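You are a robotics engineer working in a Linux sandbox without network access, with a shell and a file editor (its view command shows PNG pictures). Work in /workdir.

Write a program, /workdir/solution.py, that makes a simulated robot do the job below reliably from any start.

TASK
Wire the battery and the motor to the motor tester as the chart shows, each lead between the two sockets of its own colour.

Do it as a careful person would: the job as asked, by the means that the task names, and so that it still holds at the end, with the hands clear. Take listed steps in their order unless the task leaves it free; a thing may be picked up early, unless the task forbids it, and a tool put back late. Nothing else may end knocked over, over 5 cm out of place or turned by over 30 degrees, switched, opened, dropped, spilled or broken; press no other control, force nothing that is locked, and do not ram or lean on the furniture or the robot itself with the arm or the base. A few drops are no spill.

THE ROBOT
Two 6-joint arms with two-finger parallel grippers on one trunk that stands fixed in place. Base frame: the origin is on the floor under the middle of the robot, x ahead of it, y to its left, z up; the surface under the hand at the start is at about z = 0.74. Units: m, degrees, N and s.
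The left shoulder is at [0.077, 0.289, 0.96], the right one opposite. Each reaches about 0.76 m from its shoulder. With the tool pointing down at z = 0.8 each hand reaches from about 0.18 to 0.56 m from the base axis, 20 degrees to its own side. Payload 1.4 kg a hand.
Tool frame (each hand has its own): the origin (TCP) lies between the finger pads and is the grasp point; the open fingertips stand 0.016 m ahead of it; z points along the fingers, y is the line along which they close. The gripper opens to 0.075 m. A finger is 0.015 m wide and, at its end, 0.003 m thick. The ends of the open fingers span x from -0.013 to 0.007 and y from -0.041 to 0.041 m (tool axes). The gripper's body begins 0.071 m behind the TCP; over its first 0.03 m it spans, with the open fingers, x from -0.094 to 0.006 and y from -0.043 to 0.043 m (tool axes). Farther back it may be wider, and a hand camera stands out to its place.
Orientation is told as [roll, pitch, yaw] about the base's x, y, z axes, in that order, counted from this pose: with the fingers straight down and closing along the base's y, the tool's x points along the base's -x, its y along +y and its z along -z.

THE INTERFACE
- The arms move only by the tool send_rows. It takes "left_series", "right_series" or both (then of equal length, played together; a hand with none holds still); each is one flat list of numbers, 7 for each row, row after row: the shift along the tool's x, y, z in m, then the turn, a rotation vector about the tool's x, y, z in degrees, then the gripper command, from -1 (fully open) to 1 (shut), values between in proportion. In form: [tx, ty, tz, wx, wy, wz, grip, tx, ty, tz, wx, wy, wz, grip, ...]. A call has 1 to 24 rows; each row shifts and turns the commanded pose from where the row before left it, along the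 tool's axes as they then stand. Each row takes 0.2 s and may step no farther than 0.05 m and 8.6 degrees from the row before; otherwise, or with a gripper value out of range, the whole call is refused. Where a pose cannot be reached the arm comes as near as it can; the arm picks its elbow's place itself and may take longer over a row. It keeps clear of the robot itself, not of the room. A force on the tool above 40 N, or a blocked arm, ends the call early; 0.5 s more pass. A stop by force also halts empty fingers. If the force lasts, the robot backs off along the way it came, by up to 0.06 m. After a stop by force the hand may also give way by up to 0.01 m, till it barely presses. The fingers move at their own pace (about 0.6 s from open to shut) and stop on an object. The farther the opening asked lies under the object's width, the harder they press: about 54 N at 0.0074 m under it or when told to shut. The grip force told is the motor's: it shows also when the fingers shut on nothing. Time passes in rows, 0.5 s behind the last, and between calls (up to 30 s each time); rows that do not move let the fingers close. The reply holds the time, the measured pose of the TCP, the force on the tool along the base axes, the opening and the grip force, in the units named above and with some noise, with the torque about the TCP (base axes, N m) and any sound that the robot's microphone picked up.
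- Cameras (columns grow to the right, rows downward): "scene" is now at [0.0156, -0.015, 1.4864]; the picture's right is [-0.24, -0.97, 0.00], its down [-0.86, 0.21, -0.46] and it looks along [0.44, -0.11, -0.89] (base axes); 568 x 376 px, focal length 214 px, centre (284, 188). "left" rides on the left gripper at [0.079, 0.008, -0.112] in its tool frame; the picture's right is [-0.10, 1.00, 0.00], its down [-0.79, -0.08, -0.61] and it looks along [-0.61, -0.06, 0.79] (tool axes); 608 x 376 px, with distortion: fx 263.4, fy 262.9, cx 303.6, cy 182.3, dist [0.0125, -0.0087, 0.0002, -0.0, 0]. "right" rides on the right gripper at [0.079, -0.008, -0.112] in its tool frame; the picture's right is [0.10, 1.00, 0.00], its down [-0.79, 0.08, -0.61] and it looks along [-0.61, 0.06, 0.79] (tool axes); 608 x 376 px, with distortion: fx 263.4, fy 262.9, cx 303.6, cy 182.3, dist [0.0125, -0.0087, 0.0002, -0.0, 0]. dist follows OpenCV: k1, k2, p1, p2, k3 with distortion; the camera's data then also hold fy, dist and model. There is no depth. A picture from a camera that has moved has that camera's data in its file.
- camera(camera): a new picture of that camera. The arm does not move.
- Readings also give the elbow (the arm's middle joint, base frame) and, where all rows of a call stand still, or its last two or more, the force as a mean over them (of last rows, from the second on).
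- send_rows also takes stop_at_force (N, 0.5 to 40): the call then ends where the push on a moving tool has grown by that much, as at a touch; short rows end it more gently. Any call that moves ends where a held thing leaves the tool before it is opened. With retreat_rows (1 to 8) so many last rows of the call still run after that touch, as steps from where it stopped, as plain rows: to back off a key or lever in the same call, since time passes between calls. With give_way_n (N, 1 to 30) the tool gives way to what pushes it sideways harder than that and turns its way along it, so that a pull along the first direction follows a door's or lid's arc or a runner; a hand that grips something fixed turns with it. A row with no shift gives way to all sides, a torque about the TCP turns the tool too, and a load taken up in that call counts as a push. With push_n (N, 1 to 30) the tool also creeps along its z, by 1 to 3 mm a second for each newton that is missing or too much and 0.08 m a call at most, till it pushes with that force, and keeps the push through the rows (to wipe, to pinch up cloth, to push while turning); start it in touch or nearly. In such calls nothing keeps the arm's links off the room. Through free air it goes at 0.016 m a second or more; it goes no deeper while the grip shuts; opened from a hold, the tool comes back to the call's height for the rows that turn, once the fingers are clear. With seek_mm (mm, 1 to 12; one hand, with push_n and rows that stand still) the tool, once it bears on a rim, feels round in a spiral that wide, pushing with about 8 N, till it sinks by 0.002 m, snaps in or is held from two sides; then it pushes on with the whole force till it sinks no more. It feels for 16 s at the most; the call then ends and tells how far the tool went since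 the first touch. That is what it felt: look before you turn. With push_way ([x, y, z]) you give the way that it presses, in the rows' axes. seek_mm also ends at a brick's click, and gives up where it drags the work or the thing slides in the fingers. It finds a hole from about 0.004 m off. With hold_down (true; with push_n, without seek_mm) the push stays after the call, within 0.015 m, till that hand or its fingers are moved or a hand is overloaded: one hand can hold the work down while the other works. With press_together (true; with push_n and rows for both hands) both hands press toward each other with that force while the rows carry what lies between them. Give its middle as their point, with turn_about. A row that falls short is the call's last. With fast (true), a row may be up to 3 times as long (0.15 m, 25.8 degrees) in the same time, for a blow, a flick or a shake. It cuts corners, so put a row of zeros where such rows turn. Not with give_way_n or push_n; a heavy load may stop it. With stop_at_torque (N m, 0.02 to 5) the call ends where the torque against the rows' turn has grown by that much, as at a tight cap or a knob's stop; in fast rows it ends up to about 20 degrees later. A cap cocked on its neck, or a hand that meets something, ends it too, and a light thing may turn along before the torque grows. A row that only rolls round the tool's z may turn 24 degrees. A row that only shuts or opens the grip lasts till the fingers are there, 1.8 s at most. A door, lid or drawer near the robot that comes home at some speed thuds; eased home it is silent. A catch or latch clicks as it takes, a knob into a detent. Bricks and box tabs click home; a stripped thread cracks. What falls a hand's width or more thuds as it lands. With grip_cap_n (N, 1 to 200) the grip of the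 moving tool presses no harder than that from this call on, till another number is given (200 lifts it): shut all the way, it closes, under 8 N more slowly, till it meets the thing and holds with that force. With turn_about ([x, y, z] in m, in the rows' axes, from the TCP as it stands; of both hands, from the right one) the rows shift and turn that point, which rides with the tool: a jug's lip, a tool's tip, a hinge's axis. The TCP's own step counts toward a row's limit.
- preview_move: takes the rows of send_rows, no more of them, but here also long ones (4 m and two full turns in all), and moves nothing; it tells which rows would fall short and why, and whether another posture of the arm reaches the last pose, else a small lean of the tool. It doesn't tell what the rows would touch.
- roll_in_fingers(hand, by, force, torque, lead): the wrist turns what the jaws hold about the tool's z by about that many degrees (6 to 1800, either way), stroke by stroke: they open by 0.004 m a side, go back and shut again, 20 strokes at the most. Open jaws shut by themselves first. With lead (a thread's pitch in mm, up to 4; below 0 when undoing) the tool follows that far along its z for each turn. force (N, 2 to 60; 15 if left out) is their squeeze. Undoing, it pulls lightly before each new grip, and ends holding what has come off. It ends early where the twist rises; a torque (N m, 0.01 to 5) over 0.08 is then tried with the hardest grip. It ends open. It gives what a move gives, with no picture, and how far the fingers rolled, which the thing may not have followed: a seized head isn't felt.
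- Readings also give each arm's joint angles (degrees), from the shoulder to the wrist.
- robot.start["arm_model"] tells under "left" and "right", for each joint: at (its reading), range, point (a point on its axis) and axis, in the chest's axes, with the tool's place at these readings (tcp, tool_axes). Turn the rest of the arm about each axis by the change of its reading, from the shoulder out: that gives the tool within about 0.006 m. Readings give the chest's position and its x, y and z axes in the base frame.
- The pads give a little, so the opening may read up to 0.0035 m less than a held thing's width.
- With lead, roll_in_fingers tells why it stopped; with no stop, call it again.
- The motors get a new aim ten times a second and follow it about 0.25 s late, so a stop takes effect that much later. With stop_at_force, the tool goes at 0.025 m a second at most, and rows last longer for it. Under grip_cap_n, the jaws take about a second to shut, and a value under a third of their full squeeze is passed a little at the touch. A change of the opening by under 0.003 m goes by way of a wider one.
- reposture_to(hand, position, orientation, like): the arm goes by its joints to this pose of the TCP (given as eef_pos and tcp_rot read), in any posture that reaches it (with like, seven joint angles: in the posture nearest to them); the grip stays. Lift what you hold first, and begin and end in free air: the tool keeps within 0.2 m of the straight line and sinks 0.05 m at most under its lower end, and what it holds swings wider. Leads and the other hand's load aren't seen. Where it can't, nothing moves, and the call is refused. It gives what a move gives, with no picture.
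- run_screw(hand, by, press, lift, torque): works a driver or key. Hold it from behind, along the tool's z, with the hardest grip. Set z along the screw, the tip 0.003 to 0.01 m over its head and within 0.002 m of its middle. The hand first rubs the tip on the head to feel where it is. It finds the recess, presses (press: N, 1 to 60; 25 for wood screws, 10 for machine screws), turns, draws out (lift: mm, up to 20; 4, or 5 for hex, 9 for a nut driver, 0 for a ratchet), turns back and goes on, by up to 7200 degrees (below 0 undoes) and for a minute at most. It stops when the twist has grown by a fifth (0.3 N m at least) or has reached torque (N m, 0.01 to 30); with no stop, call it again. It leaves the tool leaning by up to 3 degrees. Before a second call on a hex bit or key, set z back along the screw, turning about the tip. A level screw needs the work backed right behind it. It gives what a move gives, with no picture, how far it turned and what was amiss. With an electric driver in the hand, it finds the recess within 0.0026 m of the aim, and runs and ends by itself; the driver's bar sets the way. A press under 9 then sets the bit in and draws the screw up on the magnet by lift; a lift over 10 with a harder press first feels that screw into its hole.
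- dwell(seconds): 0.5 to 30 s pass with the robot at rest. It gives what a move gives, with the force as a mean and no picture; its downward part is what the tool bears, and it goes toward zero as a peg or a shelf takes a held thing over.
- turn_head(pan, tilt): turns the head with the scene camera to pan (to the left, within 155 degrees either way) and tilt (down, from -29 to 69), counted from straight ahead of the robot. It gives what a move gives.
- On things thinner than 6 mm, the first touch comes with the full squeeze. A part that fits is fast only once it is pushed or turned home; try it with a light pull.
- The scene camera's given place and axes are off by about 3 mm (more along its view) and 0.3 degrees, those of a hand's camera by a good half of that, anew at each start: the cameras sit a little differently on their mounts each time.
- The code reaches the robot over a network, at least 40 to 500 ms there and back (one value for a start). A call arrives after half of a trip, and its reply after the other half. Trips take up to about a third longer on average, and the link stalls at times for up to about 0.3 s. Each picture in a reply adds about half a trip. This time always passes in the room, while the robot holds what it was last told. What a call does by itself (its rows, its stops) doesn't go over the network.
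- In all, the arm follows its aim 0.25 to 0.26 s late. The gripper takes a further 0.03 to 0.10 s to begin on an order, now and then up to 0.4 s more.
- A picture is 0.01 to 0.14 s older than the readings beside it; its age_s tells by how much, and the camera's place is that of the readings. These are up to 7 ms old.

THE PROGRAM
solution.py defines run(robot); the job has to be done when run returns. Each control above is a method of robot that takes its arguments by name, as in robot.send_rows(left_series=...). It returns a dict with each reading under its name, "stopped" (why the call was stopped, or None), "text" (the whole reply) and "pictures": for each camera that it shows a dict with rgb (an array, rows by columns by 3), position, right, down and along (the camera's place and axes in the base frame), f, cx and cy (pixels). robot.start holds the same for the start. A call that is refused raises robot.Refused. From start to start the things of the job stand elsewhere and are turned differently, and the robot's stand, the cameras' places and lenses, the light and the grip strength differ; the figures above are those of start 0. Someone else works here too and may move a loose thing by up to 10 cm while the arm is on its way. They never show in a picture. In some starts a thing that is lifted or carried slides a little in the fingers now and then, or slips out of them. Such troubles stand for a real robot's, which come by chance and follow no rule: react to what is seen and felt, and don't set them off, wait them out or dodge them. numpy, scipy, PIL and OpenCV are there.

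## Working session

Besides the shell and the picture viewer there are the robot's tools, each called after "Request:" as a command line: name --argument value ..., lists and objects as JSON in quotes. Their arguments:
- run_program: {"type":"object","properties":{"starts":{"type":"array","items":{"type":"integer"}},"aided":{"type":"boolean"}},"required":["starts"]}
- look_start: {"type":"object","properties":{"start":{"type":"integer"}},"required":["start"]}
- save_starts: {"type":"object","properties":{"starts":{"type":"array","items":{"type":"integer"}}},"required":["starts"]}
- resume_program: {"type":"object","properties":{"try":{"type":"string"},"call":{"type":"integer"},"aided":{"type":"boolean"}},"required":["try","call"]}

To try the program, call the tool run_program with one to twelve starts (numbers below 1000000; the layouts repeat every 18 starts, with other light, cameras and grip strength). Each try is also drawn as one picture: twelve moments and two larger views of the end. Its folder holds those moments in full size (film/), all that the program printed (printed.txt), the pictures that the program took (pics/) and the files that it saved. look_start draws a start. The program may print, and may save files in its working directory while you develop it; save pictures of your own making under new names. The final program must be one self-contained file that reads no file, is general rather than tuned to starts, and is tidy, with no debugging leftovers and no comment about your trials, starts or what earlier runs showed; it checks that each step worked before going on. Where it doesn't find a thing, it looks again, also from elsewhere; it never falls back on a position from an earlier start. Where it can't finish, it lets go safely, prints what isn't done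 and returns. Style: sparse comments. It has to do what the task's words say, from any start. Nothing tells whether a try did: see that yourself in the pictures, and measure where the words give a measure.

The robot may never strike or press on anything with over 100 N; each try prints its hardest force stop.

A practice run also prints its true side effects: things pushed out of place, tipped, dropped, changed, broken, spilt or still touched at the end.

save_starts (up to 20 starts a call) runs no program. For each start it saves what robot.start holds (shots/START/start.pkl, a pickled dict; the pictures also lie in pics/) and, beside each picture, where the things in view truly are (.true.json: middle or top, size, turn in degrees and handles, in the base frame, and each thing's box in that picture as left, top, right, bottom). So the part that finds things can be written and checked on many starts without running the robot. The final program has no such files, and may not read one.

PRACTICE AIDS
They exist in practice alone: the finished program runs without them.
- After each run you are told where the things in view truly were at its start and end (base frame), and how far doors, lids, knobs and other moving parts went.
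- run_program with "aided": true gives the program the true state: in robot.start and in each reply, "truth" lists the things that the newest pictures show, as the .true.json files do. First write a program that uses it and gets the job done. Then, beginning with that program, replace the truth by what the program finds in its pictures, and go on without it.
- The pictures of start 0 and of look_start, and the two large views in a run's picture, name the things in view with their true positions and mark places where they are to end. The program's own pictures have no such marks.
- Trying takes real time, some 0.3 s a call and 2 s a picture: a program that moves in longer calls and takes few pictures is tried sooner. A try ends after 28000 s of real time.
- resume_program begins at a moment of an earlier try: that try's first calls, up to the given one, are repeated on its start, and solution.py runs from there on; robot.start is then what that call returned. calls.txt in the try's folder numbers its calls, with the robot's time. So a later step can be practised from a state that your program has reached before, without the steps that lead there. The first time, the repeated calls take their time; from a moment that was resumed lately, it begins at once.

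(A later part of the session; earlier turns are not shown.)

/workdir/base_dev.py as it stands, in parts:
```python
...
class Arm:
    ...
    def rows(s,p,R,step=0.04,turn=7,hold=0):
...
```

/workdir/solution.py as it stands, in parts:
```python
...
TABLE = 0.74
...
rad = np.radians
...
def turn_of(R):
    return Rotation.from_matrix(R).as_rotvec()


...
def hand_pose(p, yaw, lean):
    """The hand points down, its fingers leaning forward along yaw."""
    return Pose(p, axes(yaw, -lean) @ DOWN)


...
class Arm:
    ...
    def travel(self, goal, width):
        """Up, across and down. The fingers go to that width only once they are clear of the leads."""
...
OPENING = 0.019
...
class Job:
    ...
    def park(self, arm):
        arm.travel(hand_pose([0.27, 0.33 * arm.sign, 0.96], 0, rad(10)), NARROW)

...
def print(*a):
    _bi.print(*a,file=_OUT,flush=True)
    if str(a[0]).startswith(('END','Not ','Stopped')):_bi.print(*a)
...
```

```bash
cd /workdir; grep -vE "watch|push |soft|follow True|close True" runs/013_start5/trace.txt | cut -c1-260 | head -70; echo; tail -30 runs/013_start5/trace.txt | cut -c1-200
```

```text
    #3 p0 fingers False [0. 0. 0.]
    #5 p1 fingers False [0. 0. 0.]
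    #7 p2 fingers True [ 0.9  0.7 -2.5]
    #11 p4 scan left red(317 128 y-8 q0.97 c0.18) red(310 80 y-8 q0.93 c0.06) bla(352 327 y-17 q0.93 c0.00) bla(366 373 y-17 q0.91 c0.00) blu(304 -11 y-8 q0.96 c0.00) blu(311 37 y-8 q0.87 c0.00) yel(330 -68 y-10 q0.93 c0.00) ora(351 167 y-7 q0.98 c0.05) ora(35
    #14 p5 fingers True [ 1.9 -0.1  0.5]
    #18 p7 scan right red(316 131 y-9 q1.00 c0.01) red(309 83 y-8 q0.99 c0.00) bla(366 373 y-17 q0.91 c0.00) bla(353 330 y-14 q0.79 c0.00) blu(302 -9 y-8 q0.96 c0.06) blu(309 39 y-8 q0.96 c0.00) yel(319 -114 y-11 q0.99 c0.00) yel(328 -66 y-11 q0.96 c0.00) ora(
#18 p7 survey True {'battery': array([0.4305, 0.2834, 0.0203]), 'tester': array([0.4315, 0.1091, 0.0054]), 'motor': array([ 0.4325, -0.0662,  0.0041])}
#18 p7 t=20 PLAN right blue (309 39 746.0 y-8 p0.3) lean 20  tester  cost 0.0 blu[315 41 746 y-9 t90] blu[308 -7 746 y-9 t90]
    #21 p8 scan right blu(310 40 y-8 q0.98 c0.00) blu(303 -9 y-8 q0.96 c0.00)
      #22 right ["right hand out of reach, approached as far as the arm can: row 8 (row 8: the arm would meet the robot's body; short by 0.004 m and 0.0 degrees)"] [0.6, -0.1, 0.8]
    #26 p9 TOUCH HIGH 22.4
    #26 p9 PICK FAILED h 22.4 blu[315 41 746 y-9 t90] blu[308 -7 746 y-9 t90]
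#26 p9 t=36 PLAN left red (316 131 745.9 y-9 p0.4) lean 20  tester  cost 0.2 red[322 131 746 y-9 t90] red[315 84 746 y-9 t90]
    #31 p10 scan left red(317 130 y-9 q0.97 c0.07) red(311 82 y-8 q0.92 c0.02)
    #31 p10 PICK FAILED h 46.3 red[322 131 746 y-9 t90] red[315 84 746 y-9 t90]
#31 p10 t=44 PLAN left blue (303 -9 745.9 y-8 p0.4) lean 20  motor  cost 0.0 blu[315 41 746 y-9 t90] blu[308 -7 746 y-9 t90]
    #35 p11 scan left blu(303 -8 y-9 q0.97 c0.00) blu(310 40 y-9 q0.92 c0.00)
      #36 left ["left hand out of reach, approached as far as the arm can: row 5 (row 5: the arm would meet the robot's body; short by 0.004 m and 0.0 degrees)"] [-0.1, 0.5, 1.1]
      #40 left ["left hand out of reach, approached as far as the arm can: row 12 (row 12: the arm would meet the robot's body; short by 0.003 m and 0.0 degrees)"] [0.0, -0.5, 0.2]
    #40 p12 TOUCH HIGH 29.7
    #40 p12 PICK FAILED h 29.7 blu[315 41 746 y-9 t90] blu[308 -7 746 y-9 t90]
#40 p12 t=61 PLAN left red (311 82 745.9 y-8 p0.7) lean 20  tester  cost 0.0 red[322 131 746 y-9 t90] red[315 84 746 y-9 t90]
    #44 p13 scan left red(310 83 y-8 q0.97 c0.00) red(317 131 y-9 q0.97 c0.00)
      #45 left ["left hand out of reach, approached as far as the arm can: row 6 (row 6: the arm would meet the robot's body; short by 0.004 m and 0.0 degrees)"] [0.6, -0.6, 0.5]
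    #49 p14 TOUCH HIGH 25.3
    #49 p14 PICK FAILED h 25.3 red[322 131 746 y-9 t90] red[315 84 746 y-9 t90]
#49 p14 t=78 PLAN left orange (351 169 746.0 y-8 p0.3) lean 20  tester  cost 0.0 ora[363 217 746 y-7 t90] ora[357 170 746 y-7 t90]
    #53 p15 scan left ora(356 217 y-7 q0.98 c0.00) ora(350 169 y-7 q0.98 c0.01)
      #69 left ['heard: snap'] [-10.6, 0.3, -0.3]
    #72 p19 IN ('tester', 'orange') ora[354 196 746 y44 t86] ora[431 48 770 y0 t91]
    #75 p20 scan left red(308 82 y-8 q0.97 c0.08) red(315 130 y-8 q0.89 c0.14) bla(365 374 y-16 q0.88 c0.00) bla(351 328 y-16 q0.88 c0.00) blu(302 -9 y-8 q0.94 c0.02) blu(309 39 y-8 q0.75 c0.23) yel(319 -113 y-11 q0.99 c0.00) yel(329 -66 y-11 q0.96 c0.00) ora(
#75 p20 t=117 PLAN left orange (346 195 745.9 y46 p0.4) lean 20  motor  cost 0.0 ora[354 196 746 y44 t86] ora[431 48 770 y0 t91]
    #78 p21 scan left ora(347 197 y44 q0.95 c0.00)
      #96 left ['heard: snap'] [-7.2, -4.6, -0.9]
    #99 p26 IN ('motor', 'orange') ora[431 -93 770 y0 t90] ora[431 48 770 y1 t91]
    #102 p27 scan left red(315 132 y-9 q1.00 c0.00) red(308 84 y-8 q0.98 c0.00) bla(365 374 y-16 q0.88 c0.00) bla(351 329 y-13 q0.67 c0.01) blu(299 -18 y-14 q0.95 c0.07) blu(308 41 y-8 q0.93 c0.04) yel(327 -64 y-12 q1.00 c0.00) yel(318 -112 y-11 q0.97 c0.00)
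#102 p27 t=158 PLAN left black (351 329 746.1 y-13 p0.1) lean 20  battery  cost 0.0 bla[375 375 746 y-17 t90] bla[361 329 746 y-17 t90]
    #105 p28 scan left bla(354 327 y-17 q0.90 c0.00) bla(367 373 y-17 q0.87 c0.00)
      #123 left ['heard: snap'] [-16.9, -0.3, -5.7]
    #126 p32 IN ('battery', 'black') bla[377 374 746 y41 t90] bla[430 270 770 y1 t90]
    #129 p33 scan left red(308 83 y-9 q0.98 c0.00) red(315 131 y-9 q0.98 c0.02) bla(368 373 y41 q0.95 c0.00) blu(299 -18 y-14 q0.95 c0.07) blu(308 41 y-8 q0.93 c0.04) yel(327 -64 y-12 q1.00 c0.00) yel(318 -112 y-11 q0.97 c0.00)
#129 p33 t=199 PLAN left black (368 373 745.9 y41 p0.4) lean 20  tester  cost 0.0 bla[377 374 746 y41 t90] bla[430 270 770 y1 t90]
    #132 p34 scan left bla(368 372 y41 q0.96 c0.00)
      #150 left ['heard: snap'] [-15.1, 1.4, -11.2]
    #153 p38 IN ('tester', 'black') bla[431 144 770 y0 t89] bla[430 270 770 y1 t90]
    #156 p39 scan left red(314 132 y-8 q0.99 c0.10) red(307 84 y-8 q0.97 c0.06) blu(308 41 y-8 q0.94 c0.07) blu(299 -18 y-14 q0.92 c0.00) yel(317 -111 y-11 q1.00 c0.00) yel(327 -64 y-10 q0.95 c0.00)
#156 p39 t=240 PLAN left red (314 132 746.0 y-8 p0.3) lean 20  tester  cost 0.0 red[322 131 746 y-9 t90] red[315 84 746 y-9 t90]
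    #159 p40 scan left red(314 132 y-8 q0.99 c0.07) red(307 85 y-8 q0.90 c0.02)
    #159 p40 PICK FAILED h 47.9 red[322 131 746 y-9 t90] red[315 84 746 y-9 t90]
#159 p40 t=244 PLAN left yellow (327 -64 746.0 y-10 p0.2) lean 20  motor  cost 0.0 yel[334 -64 746 y-12 t90] yel[324 -111 746 y-12 t90]
    #163 p41 scan left yel(327 -63 y-12 q1.00 c0.00) yel(317 -111 y-12 q0.97 c0.00)
      #180 left ['heard: snap'] [-14.1, 1.3, -1.3]
    #183 p45 IN ('motor', 'yellow') yel[431 -65 770 y0 t90] yel[375 -159 746 y-39 t90]
    #186 p46 scan left red(306 85 y-9 q0.95 c0.00) red(313 133 y-9 q0.94 c0.00) blu(306 42 y-9 q0.95 c0.00) blu(298 -17 y-14 q0.93 c0.00) yel(368 -160 y-39 q1.00 c0.00)
#186 p46 t=283 PLAN left yellow (368 -160 746.1 y-39 p-0.2) lean 20  tester  cost 0.0 yel[431 -65 770 y0 t90] yel[375 -159 746 y-39 t90]
    #189 p47 scan left yel(367 -159 y-39 q0.98 c0.00)
      #206 left ['heard: snap'] [-9.5, -0.4, -1.6]
    #209 p51 IN ('tester', 'yellow') yel[431 -65 770 y-1 t90] yel[431 76 770 y1 t91]
    #212 p52 scan left red(306 85 y-8 q0.99 c0.09) red(313 132 y-8 q0.98 c0.00) blu(307 41 y-8 q0.96 c0.04) blu(297 -18 y-14 q0.83 c0.08)
#212 p52 t=322 PLAN left red (313 132 745.9 y-8 p0.3) lean 20  tester  cost 0.0 red[322 131 746 y-9 t90] red[315 84 746 y-9 t90]
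    #215 p53 scan left red(314 133 y-8 q0.97 c0.03) red(307 85 y-8 q0.92 c0.01)
      #223 left ["left hand out of reach, approached as far as the arm can: row 4 (row 4: the arm would meet the robot's body; short by 0.004 m and 0.0 degrees)"] [1.8, 0.7, -1.4]
      #243 left ['heard: snap'] [-9.1, 0.5, -0.3]
    #246 p59 IN ('tester', 'red') red[430 172 770 y0 t89] red[332 63 746 y-64 t90]
    #249 p60 scan left red(323 64 y-63 q0.96 c0.00) blu(307 41 y-8 q0.96 c0.12) blu(297 -17 y-15 q0.90 c0.00)
#249 p60 t=376 PLAN left red (323 64 745.9 y-63 p0.3) lean 20  battery  cost 0.0 red[430 172 770 y0 t89] red[332 63 746 y-64 t90]
    #252 p61 scan left red(323 64 y-64 q0.93 c0.01)
      #278 left ['heard: snap'] [-7.3, -0.6, -5.3]
    #281 p66 IN ('battery', 'red') red[430 172 770 y-1 t90] red[430 300 770 y1 t89]
    #284 p67 scan left blu(307 42 y-9 q0.93 c0.00) blu(297 -18 y-16 q0.92 c0.00)

#623 p160 TUG blue blu[316 41 746 y-11 t90] blu[305 -18 746 y-15 t90]
#626 p161 tug done blue blu[316 41 746 y-11 t90] blu[305 -18 746 y-15 t90]
#626 p161 t=1020 RECOVER blue blu[316 41 746 y-11 t90] blu[305 -18 746 y-15 t90]
    #629 p162 scan left blu(309 42 y-10 q0.98 c0.00) blu(297 -17 y-15 q0.93 c0.06)
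#629 p162 TUG blue blu[316 41 746 y-11 t90] blu[305 -18 746 y-15 t90]
    #635 p163 TOUCH HIGH 17.5
#635 p163 tug done blue blu[316 41 746 y-11 t90] blu[305 -18 746 y-15 t90]
#635 p163 t=1039 RECOVER blue blu[316 41 746 y-11 t90] blu[305 -18 746 y-15 t90]
    #638 p164 scan left blu(309 40 y-10 q0.96 c0.04) blu(297 -19 y-14 q0.89 c0.05)
#638 p164 TUG blue blu[316 41 746 y-11 t90] blu[305 -18 746 y-15 t90]
      #639 left ["left hand out of reach, approached as far as the arm can: row 12 (row 12: the arm would meet the robot's body; short by 0.004 m and 2.0 degrees)"] [-0.5, 1.5, 0.4]
      #640 left ["left hand out of reach, approached as far as the arm can: row 1 (row 1: the arm would meet the robot's body; short by 0.005 m and 2.0 degrees)"] [-1.1, 0.2, -0.2]
      #641 left ["left hand out of reach, approached as far as the arm can: row 1 (row 1: the arm would meet the robot's body; short by 0.007 m and 0.0 degrees)"] [-0.4, 0.7, -1.0]
#642 p165 tug done blue blu[316 41 746 y-11 t90] blu[305 -18 746 y-15 t90]
#642 p165 t=1048 RECOVER blue blu[316 41 746 y-11 t90] blu[305 -18 746 y-15 t90]
    #645 p166 scan right blu(309 43 y-10 q0.95 c0.00) blu(298 -17 y-15 q0.93 c0.00)
#645 p166 TUG blue blu[316 41 746 y-11 t90] blu[305 -18 746 y-15 t90]
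#648 p167 tug done blue blu[316 41 746 y-11 t90] blu[305 -18 746 y-15 t90]
#648 p167 t=1057 RECOVER blue blu[316 41 746 y-11 t90] blu[305 -18 746 y-15 t90]
    #651 p168 scan right blu(309 42 y-10 q0.97 c0.00) blu(298 -17 y-14 q0.88 c0.02)
#651 p168 TUG blue blu[316 41 746 y-11 t90] blu[305 -18 746 y-15 t90]
#654 p169 tug done blue blu[316 41 746 y-11 t90] blu[305 -18 746 y-15 t90]
#654 p169 t=1065 RECOVER blue blu[316 41 746 y-11 t90] blu[305 -18 746 y-15 t90]
    #657 p170 scan right blu(309 41 y-10 q0.98 c0.02) blu(298 -18 y-14 q0.91 c0.08)
#657 p170 TUG blue blu[316 41 746 y-11 t90] blu[305 -18 746 y-15 t90]
    #663 p171 TOUCH HIGH 12.1
#663 p171 tug done blue blu[316 41 746 y-11 t90] blu[305 -18 746 y-15 t90]
Not done: the blue lead is not plugged into the tester.
Not done: the blue lead is not plugged into the motor.
END calls 666 pictures 172 filled 8 real 953 cpu 44
```

```bash
cd /workdir; grep -vE "watch|push |soft|follow True|close True" runs/013_start2/trace.txt | cut -c1-200 | head -130
```

```text
    #3 p0 fingers True [-0.5  0.9 -1.5]
    #7 p2 scan left red(419 -46 y12 q0.98 c0.09) red(428 -93 y11 q0.92 c0.18) bla(402 134 y33 q0.96 c0.00) bla(428 94 y33 q0.94 c0.00) blu(331 -209 y-30 q0.89 c0.04) blu(355 -168 y-30 q0.84 c0.01) yel
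    #10 p3 fingers True [-0.9 -0.6  3.1]
    #14 p5 scan right red(420 -42 y11 q0.98 c0.00) red(430 -89 y11 q0.97 c0.00) bla(430 98 y33 q0.95 c0.00) bla(404 139 y33 q0.88 c0.01) blu(356 -163 y-30 q0.93 c0.00) blu(333 -206 y-30 q0.89 c0.00) y
#14 p5 survey True {'battery': array([0.4847, 0.0848, 0.0259]), 'tester': array([ 0.4877, -0.0894,  0.0172]), 'motor': array([ 0.4907, -0.2648,  0.0156])}
#14 p5 t=15 PLAN right red (420 -42 746.0 y11 p0.5) lean 20  tester  cost 0.0 red[421 -42 746 y11 t90] red[430 -90 746 y11 t90]
    #17 p6 scan right red(425 -39 y11 q0.99 c0.03) red(435 -86 y12 q0.94 c0.05)
      #34 right ['heard: snap'] [-9.3, 1.2, 0.0]
    #37 p10 IN ('tester', 'red') red[480 -28 770 y0 t91] red[439 -100 746 y-8 t90]
    #40 p11 scan right red(444 -97 y-7 q0.98 c0.10) bla(434 101 y33 q0.95 c0.00) bla(408 141 y34 q0.95 c0.00) blu(333 -206 y-30 q0.89 c0.00) blu(362 -162 y-28 q0.78 c0.08) yel(437 -179 y16 q0.96 c0.00
#40 p11 t=52 PLAN left red (444 -97 746.0 y-7 p0.3) lean 20  battery  cost 0.2 red[480 -28 770 y0 t91] red[439 -100 746 y-8 t90]
    #44 p12 scan left red(443 -95 y-7 q0.98 c0.01)
      #79 left ['heard: snap'] [-14.3, 1.5, -9.3]
    #82 p20 IN ('battery', 'red') red[480 -28 770 y-1 t91] red[481 100 770 y1 t89]
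    #85 p21 scan left bla(402 146 y34 q0.95 c0.00) blu(337 -201 y-29 q0.92 c0.01) blu(360 -159 y-29 q0.83 c0.09) yel(421 -128 y17 q0.99 c0.00) yel(434 -174 y17 q0.95 c0.00) ora(324 -83 y7 q0.92 c0.00)
#85 p21 t=119 PLAN right yellow (421 -128 746.0 y17 p0.1) lean 20  tester  cost 0.2 yel[417 -134 746 y14 t90] yel[429 -181 746 y14 t90]
    #89 p22 scan right yel(419 -128 y16 q0.99 c0.00) yel(432 -174 y15 q0.92 c0.00)
      #107 right ['heard: snap'] [-17.8, -1.5, -4.8]
    #110 p26 IN ('tester', 'yellow') yel[481 -124 770 y0 t91] yel[467 -168 746 y-6 t90]
    #113 p27 scan right bla(403 146 y35 q0.93 c0.01) bla(430 106 y34 q0.66 c0.00) blu(337 -201 y-29 q0.92 c0.01) blu(360 -159 y-29 q0.83 c0.09) yel(469 -160 y-4 q0.92 c0.00) ora(324 -83 y7 q0.92 c0.00
#113 p27 t=160 PLAN right yellow (469 -160 746.1 y-4 p-0.1) lean 20  motor  cost 0.0 yel[481 -124 770 y0 t91] yel[467 -168 746 y-6 t90]
    #116 p28 scan right yel(469 -160 y-4 q0.89 c0.00)
      #133 right ['heard: snap'] [-8.6, -0.3, -0.3]
    #136 p32 IN ('motor', 'yellow') yel[481 -124 770 y0 t91] yel[481 -265 770 y0 t90]
    #139 p33 scan right bla(404 147 y34 q0.94 c0.00) blu(337 -201 y-29 q0.92 c0.01) blu(342 -172 y-34 q0.92 c0.06) ora(324 -83 y7 q0.92 c0.00) ora(331 -39 y28 q0.81 c0.33)
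#139 p33 t=197 PLAN left black (404 147 746.0 y34 p0.1) lean 20  battery  cost 0.2 bla[408 139 746 y32 t90] bla[434 98 746 y32 t90]
    #143 p34 scan left bla(402 142 y33 q0.96 c0.00) bla(428 102 y33 q0.93 c0.02)
      #163 left ['heard: snap'] [-8.5, -1.7, -0.6]
    #166 p39 IN ('battery', 'black') bla[481 70 770 y1 t90] bla[440 94 746 y40 t90]
    #169 p40 scan left blu(337 -201 y-29 q0.92 c0.01) blu(342 -172 y-34 q0.92 c0.06) ora(324 -83 y7 q0.92 c0.00) ora(330 -41 y26 q0.73 c0.01)
#169 p40 t=238 RECOVER black bla[481 70 770 y1 t90] bla[440 94 746 y40 t90]
    #171 p41 scan left bla(437 104 y40 q0.75 c0.11) blu(321 -194 y-29 q0.93 c0.00) blu(342 -168 y-34 q0.89 c0.04) ora(319 -28 y7 q0.87 c0.39) ora(331 -39 y27 q0.77 c0.41)
#171 p41 t=240 PLAN left black (437 104 746.1 y40 p0.0) lean 20  tester  cost 0.0 bla[481 70 770 y1 t90] bla[440 94 746 y40 t90]
    #174 p42 scan left 
    #174 p42 PICK FAILED h 47.3 bla[481 70 770 y1 t90] bla[440 94 746 y40 t90]
#174 p42 t=246 PLAN right blue (321 -194 745.9 y-29 p0.4) lean 20  motor  cost 0.2 blu[339 -177 746 y-36 t90] blu[316 -203 746 y-30 t90]
    #179 p43 scan right blu(321 -198 y-29 q0.98 c0.03) blu(342 -172 y-35 q0.96 c0.00)
      #197 right ['heard: snap'] [-9.3, -0.8, -5.5]
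    #200 p48 IN ('motor', 'blue') blu[413 -139 746 y47 t90] blu[480 -237 770 y0 t90]
    #203 p49 scan right blu(415 -131 y48 q0.98 c0.02) ora(319 -29 y4 q0.83 c0.07) ora(329 -40 y23 q0.78 c0.41)
#203 p49 t=286 PLAN right blue (415 -131 745.9 y48 p0.3) lean 20  tester  cost 0.0 blu[413 -139 746 y47 t90] blu[480 -237 770 y0 t90]
    #206 p50 scan right blu(414 -131 y48 q1.00 c0.03)
      #222 right ['heard: snap'] [-11.9, -1.6, -5.5]
    #225 p54 IN ('tester', 'blue') blu[480 -96 770 y0 t90] blu[480 -237 770 y0 t90]
    #228 p55 scan right bla(436 102 y41 q0.67 c0.11) ora(328 -40 y23 q0.74 c0.19)
#228 p55 t=322 PLAN right black (436 102 746.0 y41 p-0.1) lean 20  tester  cost 0.0 bla[481 70 770 y1 t90] bla[440 94 746 y40 t90]
    #231 p56 scan right bla(436 104 y41 q0.64 c0.16)
    #231 p56 PICK FAILED h 47.7 bla[481 70 770 y1 t90] bla[440 94 746 y40 t90]
#231 p56 t=326 PLAN right orange (328 -40 746.0 y23 p0.3) lean 20  tester  cost 0.0 ora[320 -35 746 y4 t90] ora[330 -46 746 y21 t90]
    #235 p57 scan right ora(320 -29 y5 q0.88 c0.10) ora(330 -40 y22 q0.85 c0.32)
    #235 p57 PICK FAILED h 46.0 ora[320 -35 746 y4 t90] ora[330 -46 746 y21 t90]
#235 p57 t=331 PLAN right orange (320 -29 745.9 y5 p0.5) lean 20  tester  cost 0.0 ora[320 -35 746 y4 t90] ora[330 -46 746 y21 t90]
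    #239 p58 scan right ora(320 -29 y5 q0.87 c0.18) ora(330 -41 y22 q0.83 c0.31)
    #239 p58 PICK FAILED h 46.1 ora[320 -35 746 y4 t90] ora[330 -46 746 y21 t90]
#239 p58 t=335 RECOVER black bla[481 70 770 y1 t90] bla[440 94 746 y40 t90]
    #243 p59 scan left ora(320 -29 y5 q0.87 c0.18) ora(330 -41 y22 q0.83 c0.31)
#243 p59 t=340 INSPECT 2
    #245 p60 depth battery black 14.1
    #247 p61 depth tester black 0.0
#247 p61 DRAW_OUT ('battery', 'black') bla[481 70 770 y1 t90] bla[440 94 746 y40 t90]
      #257 left ['heard: pop'] [0.3, 1.4, 0.2]
      #272 left ['heard: snap'] [-18.0, -0.3, -4.6]
    #275 p65 IN ('battery', 'black') bla[481 70 770 y1 t91] bla[354 144 746 y109 t90]
    #278 p66 scan left bla(352 148 y110 q0.84 c0.00) ora(319 -30 y4 q0.85 c0.28) ora(329 -41 y21 q0.71 c0.44)
#278 p66 draw done bla[481 70 770 y1 t91] bla[354 144 746 y109 t90]
#278 p66 t=392 PLAN right black (352 148 745.9 y110 p-0.2) lean 20  tester  cost 0.2 bla[481 70 770 y1 t91] bla[354 144 746 y109 t90]
    #282 p67 scan right bla(346 153 y111 q0.99 c0.00)
      #299 right ['heard: snap'] [-10.6, -0.8, -6.4]
    #302 p71 IN ('tester', 'black') bla[481 70 770 y1 t90] bla[480 -56 770 y-1 t90]
    #305 p72 scan right ora(328 -40 y23 q0.71 c0.16)
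#305 p72 t=434 PLAN right orange (328 -40 746.0 y23 p0.3) lean 20  tester  cost 0.0 ora[320 -35 746 y4 t90] ora[330 -46 746 y21 t90]
    #308 p73 scan right ora(320 -29 y5 q0.88 c0.14) ora(330 -40 y22 q0.85 c0.35)
    #308 p73 PICK FAILED h 47.7 ora[320 -35 746 y4 t90] ora[330 -46 746 y21 t90]
#308 p73 t=437 PLAN right orange (320 -29 745.8 y5 p0.6) lean 20  tester  cost 0.0 ora[320 -35 746 y4 t90] ora[330 -46 746 y21 t90]
    #312 p74 scan right ora(320 -29 y5 q0.86 c0.17) ora(330 -41 y22 q0.83 c0.33)
    #312 p74 PICK FAILED h 46.7 ora[320 -35 746 y4 t90] ora[330 -46 746 y21 t90]
#312 p74 t=442 RECOVER orange ora[320 -35 746 y4 t90] ora[330 -46 746 y21 t90]
    #315 p75 scan right ora(318 -30 y5 q0.85 c0.11) ora(328 -41 y23 q0.83 c0.36)
#315 p75 TUG orange ora[320 -35 746 y4 t90] ora[330 -46 746 y21 t90]
    #321 p76 TOUCH HIGH 18.4
#321 p76 tug done orange ora[320 -35 746 y4 t90] ora[330 -46 746 y21 t90]
#321 p76 t=458 RECOVER orange ora[320 -35 746 y4 t90] ora[330 -46 746 y21 t90]
    #324 p77 scan right ora(320 -32 y5 q0.82 c0.26) ora(330 -44 y22 q0.79 c0.37)
#324 p77 TUG orange ora[320 -35 746 y4 t90] ora[330 -46 746 y21 t90]
    #330 p78 TOUCH HIGH 11.2
#330 p78 tug done orange ora[320 -35 746 y4 t90] ora[330 -46 746 y21 t90]
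#330 p78 t=472 RECOVER orange ora[320 -35 746 y4 t90] ora[330 -46 746 y21 t90]
    #334 p79 scan left ora(319 -30 y3 q0.76 c0.42)
#334 p79 TUG orange ora[320 -35 746 y4 t90] ora[330 -46 746 y21 t90]
#334 p79 tug done orange ora[320 -35 746 y4 t90] ora[330 -46 746 y21 t90]
#334 p79 t=478 RECOVER orange ora[320 -35 746 y4 t90] ora[330 -46 746 y21 t90]
    #337 p80 scan right ora(318 -29 y5 q0.85 c0.14) ora(328 -40 y22 q0.82 c0.33)
#337 p80 TUG orange ora[320 -35 746 y4 t90] ora[330 -46 746 y21 t90]
    #350 p82 scan right ora(303 -45 y38 q1.00 c0.04) ora(330 -119 y23 q0.98 c0.03)
#350 p82 tug done orange ora[305 -50 746 y36 t90] ora[330 -124 746 y22 t90]
#350 p82 t=507 PLAN right orange (330 -119 746.0 y23 p0.3) lean 20  tester  cost 0.0 ora[305 -50 746 y36 t90] ora[330 -124 746 y22 t90]
    #353 p83 scan right ora(305 -44 y37 q1.00 c0.01) ora(332 -118 y23 q0.98 c0.00)
      #379 right ['heard: snap'] [-12.4, -1.0, -2.4]
    #382 p88 IN ('tester', 'orange') ora[309 -38 746 y98 t90] ora[481 -152 770 y0 t90]
    #385 p89 scan right ora(311 -31 y99 q1.00 c0.00)
#385 p89 t=556 PLAN right orange (311 -31 746.0 y99 p0.2) lean 20  motor  cost 0.0 ora[309 -38 746 y98 t90] ora[481 -152 770 y0 t90]
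    #388 p90 scan right ora(308 -29 y99 q1.00 c0.00)
    #453 p114 PLUG_IN FAILED ('motor', 'orange') ora[456 -297 775 y0 t92] ora[481 -152 770 y1 t90]
    #462 p115 scan right ora(396 -261 y-60 q0.67 c0.04)
#462 p115 t=660 PLAN right orange (396 -261 746.0 y-60 p0.1) lean 20  motor  cost 0.0 ora[389 -266 749 y-37 t67] ora[481 -152 770 y1 t90]
    #465 p116 scan right ora(399 -268 y-49 q0.64 c0.13)
    #465 p116 PICK FAILED h 46.7 ora[389 -266 749 y-37 t67] ora[481 -152 770 y1 t90]
#465 p116 t=664 PLAN right orange (399 -268 746.1 y-49 p0.1) lean 20  motor  cost 0.0 ora[389 -266 749 y-37 t67] ora[481 -152 770 y1 t90]
    #469 p117 scan right ora(383 -248 y134 q0.63 c0.08)
    #469 p117 PICK FAILED h 45.7 ora[389 -266 749 y-37 t67] ora[481 -152 770 y1 t90]
#469 p117 t=668 PLAN right orange (383 -248 746.1 y134 p0.7) lean 8 back None RELAY (404 -323 746.0 y-70 p0.0) cost 1.7 ora[389 -266 749 y-37 t67] ora[481 -152 770 y1 t90]
    #473 p118 scan right ora(396 -263 y-56 q0.63 c0.08)
    #473 p118 PICK FAILED h 46.2 ora[389 -266 749 y-37 t67] ora[481 -152 770 y1 t90]
#473 p118 t=672 RECOVER orange ora[389 -266 749 y-37 t67] ora[481 -152 770 y1 t90]
    #476 p119 scan right ora(395 -258 y-63 q0.88 c0.14)
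#476 p119 t=678 INSPECT 2
    #478 p120 depth tester orange 13.7
    #480 p121 depth motor orange 0.0
#480 p121 DRAW_OUT ('tester', 'orange') ora[389 -266 749 y-37 t67] ora[481 -152 770 y1 t90]
      #490 right ['heard: pop'] [1.7, 0.1, -0.1]
      #503 right ['heard: snap'] [-9.1, 1.1, -2.0]
    #506 p125 IN ('tester', 'orange') ora[354 -220 748 y-60 t70] ora[481 -152 770 y0 t90]
    #509 p126 scan right ora(358 -210 y-93 q0.90 c0.05)
#509 p126 draw done ora[354 -220 748 y-60 t70] ora[481 -152 770 y0 t90]
#509 p126 t=726 PLAN right orange (358 -210 746.0 y-93 p-0.0) lean 20  None RELAY (403 -299 746.0 y0 p0.0) cost 0.7 ora[354 -220 748 y-60 t70] ora[481 -152 770 y0 t90]
    #512 p127 scan right 
    #512 p127 PICK FAILED h 49.1 ora[354 -220 748 y-60 t70] ora[481 -152 770 y0 t90]
#512 p127 t=732 RECOVER orange ora[354 -220 748 y-60 t70] ora[481 -152 770 y0 t90]
    #515 p128 scan right ora(359 -215 y-97 q0.85 c0.03)
#515 p128 t=736 PLAN right orange (359 -215 746.0 y-97 p0.1) lean 8  None RELAY (403 -299 746.0 y0 p0.0) cost 0.7 ora[354 -220 748 y-60 t70] ora[481 -152 770 y0 t90]
```

```bash
cd /workdir; sed -n '/^#385 p89/,/^#462 p115/p' runs/013_start2/trace.txt | cut -c1-200 | head -48; echo; grep -E "IN \(|FAILED \(|DRAW_OUT|out of reach|LOST|stopp" runs/013_start2/trace.txt | cut -c1-170 | tail -42
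```

```text
#385 p89 t=556 PLAN right orange (311 -31 746.0 y99 p0.2) lean 20  motor  cost 0.0 ora[309 -38 746 y98 t90] ora[481 -152 770 y0 t90]
    #388 p90 scan right ora(308 -29 y99 q1.00 c0.00)
    #388 p90 follow True (307 -30 746.1 y99 p0.7)
    #390 p91 follow True (305 -31 746.2 y99 p0.8)
    #393 p91 soft w 11.2
    #394 p91 close True h 0.2 w 10.9
    #395 p92 watch far q1.00 (9 0 -15.2 y0 p20.1) w 10.9 world (305 -32 746.2 y99 p-0.1) ora[308 -38 747 y98 t90] ora[481 -152 770 y0 t90]
    #399 p93 watch far q0.94 (9 0 -15.4 y0 p20.0) w 10.9 world (444 -285 765.5 y2 p0.1) ora[440 -293 769 y1 t92] ora[481 -152 770 y0 t90]
    #401 p94 watch near q0.67 (9 0 -15.4 y0 p20.2) w 10.9 world (466 -284 771.0 y2 p-0.4) ora[463 -294 775 y1 t93] ora[481 -152 770 y0 t90]
    #403 p94 push 4 from [-2.1 -0.3 -0.5] depth -1.8 [-0.2 -0.5 -1.6] [-9.1, 1.0, 1.6]
    #404 p95 watch TOUCH q0.67 (10 0 -15.2 y1 p20.0) w 10.9 world (472 -285 769.3 y1 p0.9) ora[467 -294 773 y0 t91] ora[481 -152 770 y0 t90]
    #407 p96 watch far q1.00 (10 0 -15.3 y0 p19.6) w 10.9 world (442 -285 763.8 y1 p0.0) ora[439 -295 767 y0 t92] ora[481 -152 770 y0 t90]
    #409 p97 watch near q0.67 (10 0 -15.3 y1 p19.6) w 10.9 world (467 -285 772.3 y1 p-0.6) ora[464 -295 776 y0 t92] ora[481 -152 770 y0 t90]
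    #411 p98 watch near q0.75 (10 0 -15.2 y1 p19.6) w 10.9 world (468 -285 770.8 y1 p0.2) ora[465 -295 775 y0 t92] ora[481 -152 770 y0 t90]
    #413 p98 push 4 from [-3.9 -0.5 -0.9] depth -0.3 [ 1.3  0.7 -3.4] [-2.3, 0.1, -3.2]
    #414 p99 watch TOUCH q0.67 (10 0 -14.9 y1 p19.4) w 10.9 world (472 -284 766.1 y2 p0.8) ora[469 -293 770 y0 t91] ora[481 -152 770 y0 t90]
    #417 p100 watch far q1.00 (10 0 -15.3 y1 p19.8) w 10.9 world (441 -285 764.0 y1 p0.8) ora[440 -294 768 y0 t91] ora[481 -152 770 y0 t90]
    #419 p101 watch near q0.75 (10 0 -15.2 y1 p19.8) w 10.9 world (467 -285 769.4 y1 p-0.3) ora[466 -294 774 y0 t92] ora[481 -152 770 y1 t90]
    #421 p102 watch near q0.75 (10 0 -15.2 y1 p19.8) w 10.9 world (466 -285 766.9 y1 p0.0) ora[465 -294 772 y0 t92] ora[481 -152 770 y1 t90]
    #423 p102 push 4 from [-3.5  0.1 -1. ] depth 3.4 [ 5.   0.7 -2.2] [-5.6, 0.8, -0.5]
    #424 p103 watch TOUCH q0.75 (10 0 -14.6 y1 p19.7) w 10.9 world (472 -284 762.2 y1 p0.8) ora[475 -293 769 y0 t92] ora[481 -152 770 y1 t90]
    #427 p104 watch far q0.88 (9 0 -15.1 y1 p20.1) w 10.8 world (445 -284 764.2 y1 p0.6) ora[449 -294 771 y0 t91] ora[481 -152 770 y1 t90]
    #429 p105 watch near q0.83 (9 0 -15.1 y1 p20.0) w 10.8 world (464 -286 773.8 y1 p-0.0) ora[467 -295 782 y0 t92] ora[481 -152 770 y1 t90]
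    #431 p105 push 4 from [-8.1 -0.6 -2. ] depth -7.9 [-6.3 -1.7 -4. ] [-11.1, -0.1, 2.8]
    #432 p106 watch TOUCH q0.58 (10 0 -15.1 y1 p19.8) w 10.8 world (471 -286 772.6 y1 p1.4) ora[467 -295 777 y0 t89] ora[481 -152 770 y1 t90]
    #435 p107 watch far q1.00 (10 0 -16.9 y0 p20.4) w 10.8 world (444 -286 762.6 y1 p0.5) ora[442 -296 769 y0 t91] ora[481 -152 770 y1 t90]
    #437 p108 watch near q0.75 (10 0 -17.0 y1 p20.7) w 10.8 world (467 -281 772.7 y2 p-0.3) ora[465 -293 780 y0 t92] ora[481 -152 770 y1 t90]
    #439 p109 watch near q0.75 (10 0 -16.8 y1 p20.9) w 10.8 world (466 -282 770.1 y2 p0.3) ora[464 -293 777 y0 t92] ora[481 -152 770 y1 t90]
    #441 p109 push 4 from [-3.   0.1 -0.3] depth -2.7 [-1.1  0.2 -2. ] [-6.1, -0.3, 1.5]
    #442 p110 watch TOUCH q0.67 (11 0 -16.7 y1 p20.5) w 10.8 world (471 -281 769.3 y1 p1.1) ora[467 -292 775 y0 t90] ora[481 -152 770 y1 t90]
    #445 p111 watch far q0.94 (11 0 -17.3 y1 p20.7) w 10.8 world (442 -286 762.8 y1 p0.8) ora[439 -296 769 y-1 t91] ora[481 -152 770 y1 t90]
    #447 p112 watch near q0.83 (11 0 -17.2 y1 p20.7) w 10.8 world (467 -287 773.5 y1 p-0.7) ora[464 -297 780 y0 t92] ora[481 -152 770 y1 t90]
    #449 p113 watch near q0.83 (11 0 -17.3 y1 p20.7) w 10.8 world (466 -288 769.7 y1 p-0.1) ora[464 -298 777 y0 t92] ora[481 -152 770 y1 t90]
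    #451 p113 push 4 from [-2.2 -0.4 -0.5] depth -2.2 [-0.6  0.1 -1.8] [-5.3, -0.1, 2.2]
    #452 p114 watch TOUCH q0.80 (11 0 -17.3 y1 p20.7) w 10.8 world (472 -287 768.6 y1 p1.2) ora[467 -298 775 y0 t90] ora[481 -152 770 y1 t90]
    #453 p114 PLUG_IN FAILED ('motor', 'orange') ora[456 -297 775 y0 t92] ora[481 -152 770 y1 t90]
    #462 p115 scan right ora(396 -261 y-60 q0.67 c0.04)
#462 p115 t=660 PLAN right orange (396 -261 746.0 y-60 p0.1) lean 20  motor  cost 0.0 ora[389 -266 749 y-37 t67] ora[481 -152 770 y1 t90]

#1150 p276 DRAW_OUT ('tester', 'orange') ora[355 -228 748 y-64 t70] ora[481 -152 770 y0 t90]
    #1176 p280 IN ('tester', 'orange') ora[355 -228 748 y-64 t71] ora[480 -152 770 y0 t91]
#1185 p284 DRAW_OUT ('tester', 'orange') ora[355 -228 748 y-64 t71] ora[480 -152 770 y0 t91]
    #1214 p289 IN ('tester', 'orange') ora[355 -229 748 y-64 t71] ora[481 -152 770 y0 t90]
#1225 p293 DRAW_OUT ('tester', 'orange') ora[355 -229 748 y-64 t71] ora[481 -152 770 y0 t90]
    #1253 p298 IN ('tester', 'orange') ora[355 -229 748 y-64 t71] ora[480 -152 770 y0 t91]
#1262 p302 DRAW_OUT ('tester', 'orange') ora[355 -229 748 y-64 t71] ora[480 -152 770 y0 t91]
    #1289 p306 IN ('tester', 'orange') ora[355 -229 748 y-64 t71] ora[480 -152 770 y0 t91]
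#1298 p310 DRAW_OUT ('tester', 'orange') ora[355 -229 748 y-64 t71] ora[480 -152 770 y0 t91]
    #1325 p314 IN ('tester', 'orange') ora[355 -229 748 y-64 t71] ora[481 -152 770 y0 t90]
#1334 p318 DRAW_OUT ('tester', 'orange') ora[355 -229 748 y-64 t71] ora[481 -152 770 y0 t90]
    #1361 p322 IN ('tester', 'orange') ora[355 -231 748 y-64 t71] ora[481 -152 770 y0 t90]
#1370 p326 DRAW_OUT ('tester', 'orange') ora[355 -231 748 y-64 t71] ora[481 -152 770 y0 t90]
    #1396 p330 IN ('tester', 'orange') ora[355 -231 748 y-64 t71] ora[481 -152 770 y0 t90]
#1405 p334 DRAW_OUT ('tester', 'orange') ora[355 -231 748 y-64 t71] ora[481 -152 770 y0 t90]
    #1431 p338 IN ('tester', 'orange') ora[355 -228 748 y-65 t71] ora[481 -152 770 y0 t91]
#1440 p342 DRAW_OUT ('tester', 'orange') ora[355 -228 748 y-65 t71] ora[481 -152 770 y0 t91]
    #1466 p346 IN ('tester', 'orange') ora[355 -229 748 y-64 t71] ora[481 -152 770 y0 t90]
#1475 p350 DRAW_OUT ('tester', 'orange') ora[355 -229 748 y-64 t71] ora[481 -152 770 y0 t90]
    #1502 p354 IN ('tester', 'orange') ora[355 -231 748 y-64 t71] ora[481 -152 770 y0 t89]
#1511 p358 DRAW_OUT ('tester', 'orange') ora[355 -231 748 y-64 t71] ora[481 -152 770 y0 t89]
    #1537 p362 IN ('tester', 'orange') ora[355 -230 748 y-64 t71] ora[481 -152 770 y0 t90]
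#1546 p366 DRAW_OUT ('tester', 'orange') ora[355 -230 748 y-64 t71] ora[481 -152 770 y0 t90]
    #1573 p370 IN ('tester', 'orange') ora[355 -229 748 y-64 t71] ora[481 -152 770 y0 t90]
#1582 p374 DRAW_OUT ('tester', 'orange') ora[355 -229 748 y-64 t71] ora[481 -152 770 y0 t90]
    #1609 p378 IN ('tester', 'orange') ora[355 -230 748 y-63 t71] ora[480 -152 770 y0 t90]
#1618 p382 DRAW_OUT ('tester', 'orange') ora[355 -230 748 y-63 t71] ora[480 -152 770 y0 t90]
    #1643 p386 IN ('tester', 'orange') ora[355 -229 748 y-63 t71] ora[480 -152 770 y0 t90]
#1652 p390 DRAW_OUT ('tester', 'orange') ora[355 -229 748 y-63 t71] ora[480 -152 770 y0 t90]
    #1678 p394 IN ('tester', 'orange') ora[355 -230 748 y-64 t71] ora[481 -152 770 y0 t90]
#1687 p398 DRAW_OUT ('tester', 'orange') ora[355 -230 748 y-64 t71] ora[481 -152 770 y0 t90]
    #1713 p402 IN ('tester', 'orange') ora[355 -229 748 y-64 t71] ora[481 -152 770 y0 t90]
#1722 p406 DRAW_OUT ('tester', 'orange') ora[355 -229 748 y-64 t71] ora[481 -152 770 y0 t90]
    #1748 p410 IN ('tester', 'orange') ora[355 -231 748 y-64 t71] ora[481 -152 770 y0 t90]
#1759 p414 DRAW_OUT ('tester', 'orange') ora[355 -231 748 y-64 t71] ora[481 -152 770 y0 t90]
    #1786 p418 IN ('tester', 'orange') ora[355 -229 748 y-64 t71] ora[481 -152 770 y0 t89]
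#1795 p422 DRAW_OUT ('tester', 'orange') ora[355 -229 748 y-64 t71] ora[481 -152 770 y0 t89]
    #1821 p426 IN ('tester', 'orange') ora[355 -231 748 y-64 t71] ora[481 -152 770 y0 t90]
#1830 p430 DRAW_OUT ('tester', 'orange') ora[355 -231 748 y-64 t71] ora[481 -152 770 y0 t90]
    #1858 p435 IN ('tester', 'orange') ora[355 -231 748 y-64 t71] ora[481 -152 770 y0 t90]
#1867 p439 DRAW_OUT ('tester', 'orange') ora[355 -231 748 y-64 t71] ora[481 -152 770 y0 t90]
    #1896 p444 IN ('tester', 'orange') ora[355 -231 748 y-65 t71] ora[481 -152 770 y0 t90]
```

View /workdir/runs/013_start2/film.png

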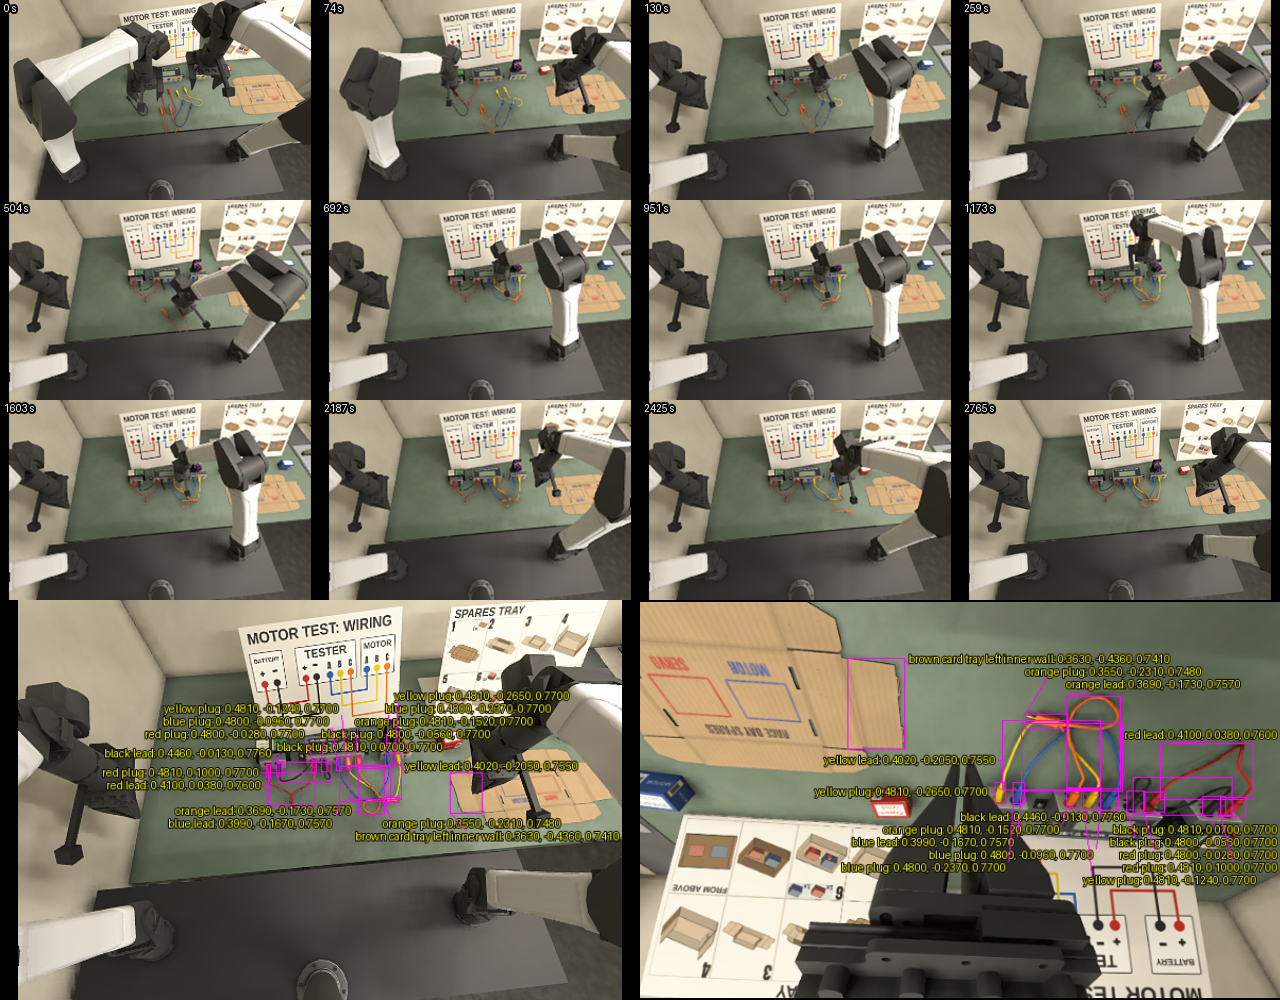

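```bash
cd /workdir; df -h . | tail -1; rm -f trace.txt; cat > exp4.py <<'E'

def run(robot):
    import pickle
    job=Job(robot);out=[]
    for arm in job.arms: job.park(arm)
    for arm in job.arms:
        arm.travel(hand_pose([0.38,0.1*arm.sign,0.9],0,rad(10)),OPENING)
        for y in ((0.0,0.12,0.3) if arm.sign>0 else (0.05,-0.2)):
          for yaw in ((0,-40,40,-75,75) if y in(0.0,0.12) else (0,30)):
            for lean in (-10,5,20,32):
              for h in ((0,0.03,0.06,0.1) if yaw==0 else (0,0.045)):
                keep=arm.aim;rows=[];poses=[];prev=arm.aim
                for k in range(24):
                    g=hand_pose([0.36-0.008*k,y,TABLE+0.016+h],rad(yaw),rad(lean));poses.append((g.p,g.R))
                    rows.append(np.r_[prev.R.T@(g.p-prev.p),np.degrees(turn_of(prev.R.T@g.R)),arm.grip]);prev=g
                try:
                    r=robot.preview_move(**{arm.side+'_series':np.ravel(rows).tolist()});t=r['text']
                except robot.Refused as e: t='REF '+str(e)
                out.append((arm.side,y,yaw,lean,h,poses,t))
        job.park(arm)
    pickle.dump(out,open('prev.pkl','wb'))
    print(len(out));print(out[2][-1][:900]);print(out[9][-1][:900])
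E
cat src/*.py exp4.py > solution.py
```

```text
/dev/vda        252G  1.6G   80G   2% /
```

Request:
run_program --starts '[5]' --aided true

```text
start 5: the program ran to its end; ended at 35 s after 174 calls; force stops 0; side effects: none; picture: runs/014_start5/film.png
truly, at the start (base frame, m): black lead middle [0.282, 0.379, 0.743]; black plug middle [0.375, 0.375, 0.746], turned -107.0 degrees; black plug middle [0.361, 0.329, 0.746], turned -107.0 degrees; orange lead middle [0.271, 0.205, 0.743]; orange plug middle [0.363, 0.217, 0.746], turned -97.0 degrees; orange plug middle [0.357, 0.17, 0.746], turned -97.0 degrees; red lead middle [0.23, 0.121, 0.743]; red plug middle [0.322, 0.131, 0.746], turned -99.0 degrees; red plug middle [0.315, 0.084, 0.746], turned -99.0 degrees; blue lead middle [0.223, 0.031, 0.743]; blue plug middle [0.315, 0.041, 0.746], turned -99.0 degrees; blue plug middle [0.308, -0.007, 0.746], turned -99.0 degrees; yellow lead middle [0.241, -0.069, 0.743]; yellow plug middle [0.334, -0.064, 0.746], turned -102.0 degrees; yellow plug middle [0.324, -0.111, 0.746], turned -102.0 degrees; brown card tray left inner wall middle [0.313, -0.236, 0.741], turned to 0.0 degrees (shut 90.0, open 0.0)
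truly, at the end (base frame, m): black lead middle [0.282, 0.379, 0.743]; black plug middle [0.375, 0.375, 0.746], turned -107.0 degrees; black plug middle [0.361, 0.329, 0.746], turned -107.0 degrees; orange lead middle [0.271, 0.205, 0.743]; orange plug middle [0.363, 0.217, 0.746], turned -97.0 degrees; orange plug middle [0.357, 0.17, 0.746], turned -97.0 degrees; red lead middle [0.23, 0.121, 0.743]; red plug middle [0.322, 0.131, 0.746], turned -99.0 degrees; red plug middle [0.315, 0.084, 0.746], turned -99.0 degrees; blue lead middle [0.223, 0.031, 0.743]; blue plug middle [0.315, 0.041, 0.746], turned -99.0 degrees; blue plug middle [0.308, -0.007, 0.746], turned -99.0 degrees; yellow lead middle [0.241, -0.069, 0.743]; yellow plug middle [0.334, -0.064, 0.746], turned -102.0 degrees; yellow plug middle [0.324, -0.111, 0.746], turned -102.0 degrees; brown card tray left front ear middle [0.224, -0.297, 0.741], turned to 0.0 degrees (shut 90.0, open 0.0)
truly, parts that move: brown card tray left inner wall turns from 90 (shut) to 0 (open) degrees: 0 at the start, 0 to 0 on the way, 0 at the end; brown card tray left front ear turns from 90 (shut) to 0 (open) degrees: 0 at the start, 0 to 0 on the way, 0 at the end; brown card tray left outer wall turns from 90 (shut) to 0 (open) degrees: 0 at the start, 0 to 0 on the way, 0 at the end
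168
every row is in reach
left hand would fall short: row 11, 12, 13, 14, 15, 16, 17, 18, 19, 20, 21, 22, 23, 24 (row 11: the arm would meet the robot's body; short by 0.008 m and 0.0 degrees; no clear posture reaches the last pose from here; it does with the tool turned by [0.0, 15.0, 0.0] degrees about the base axes)
```

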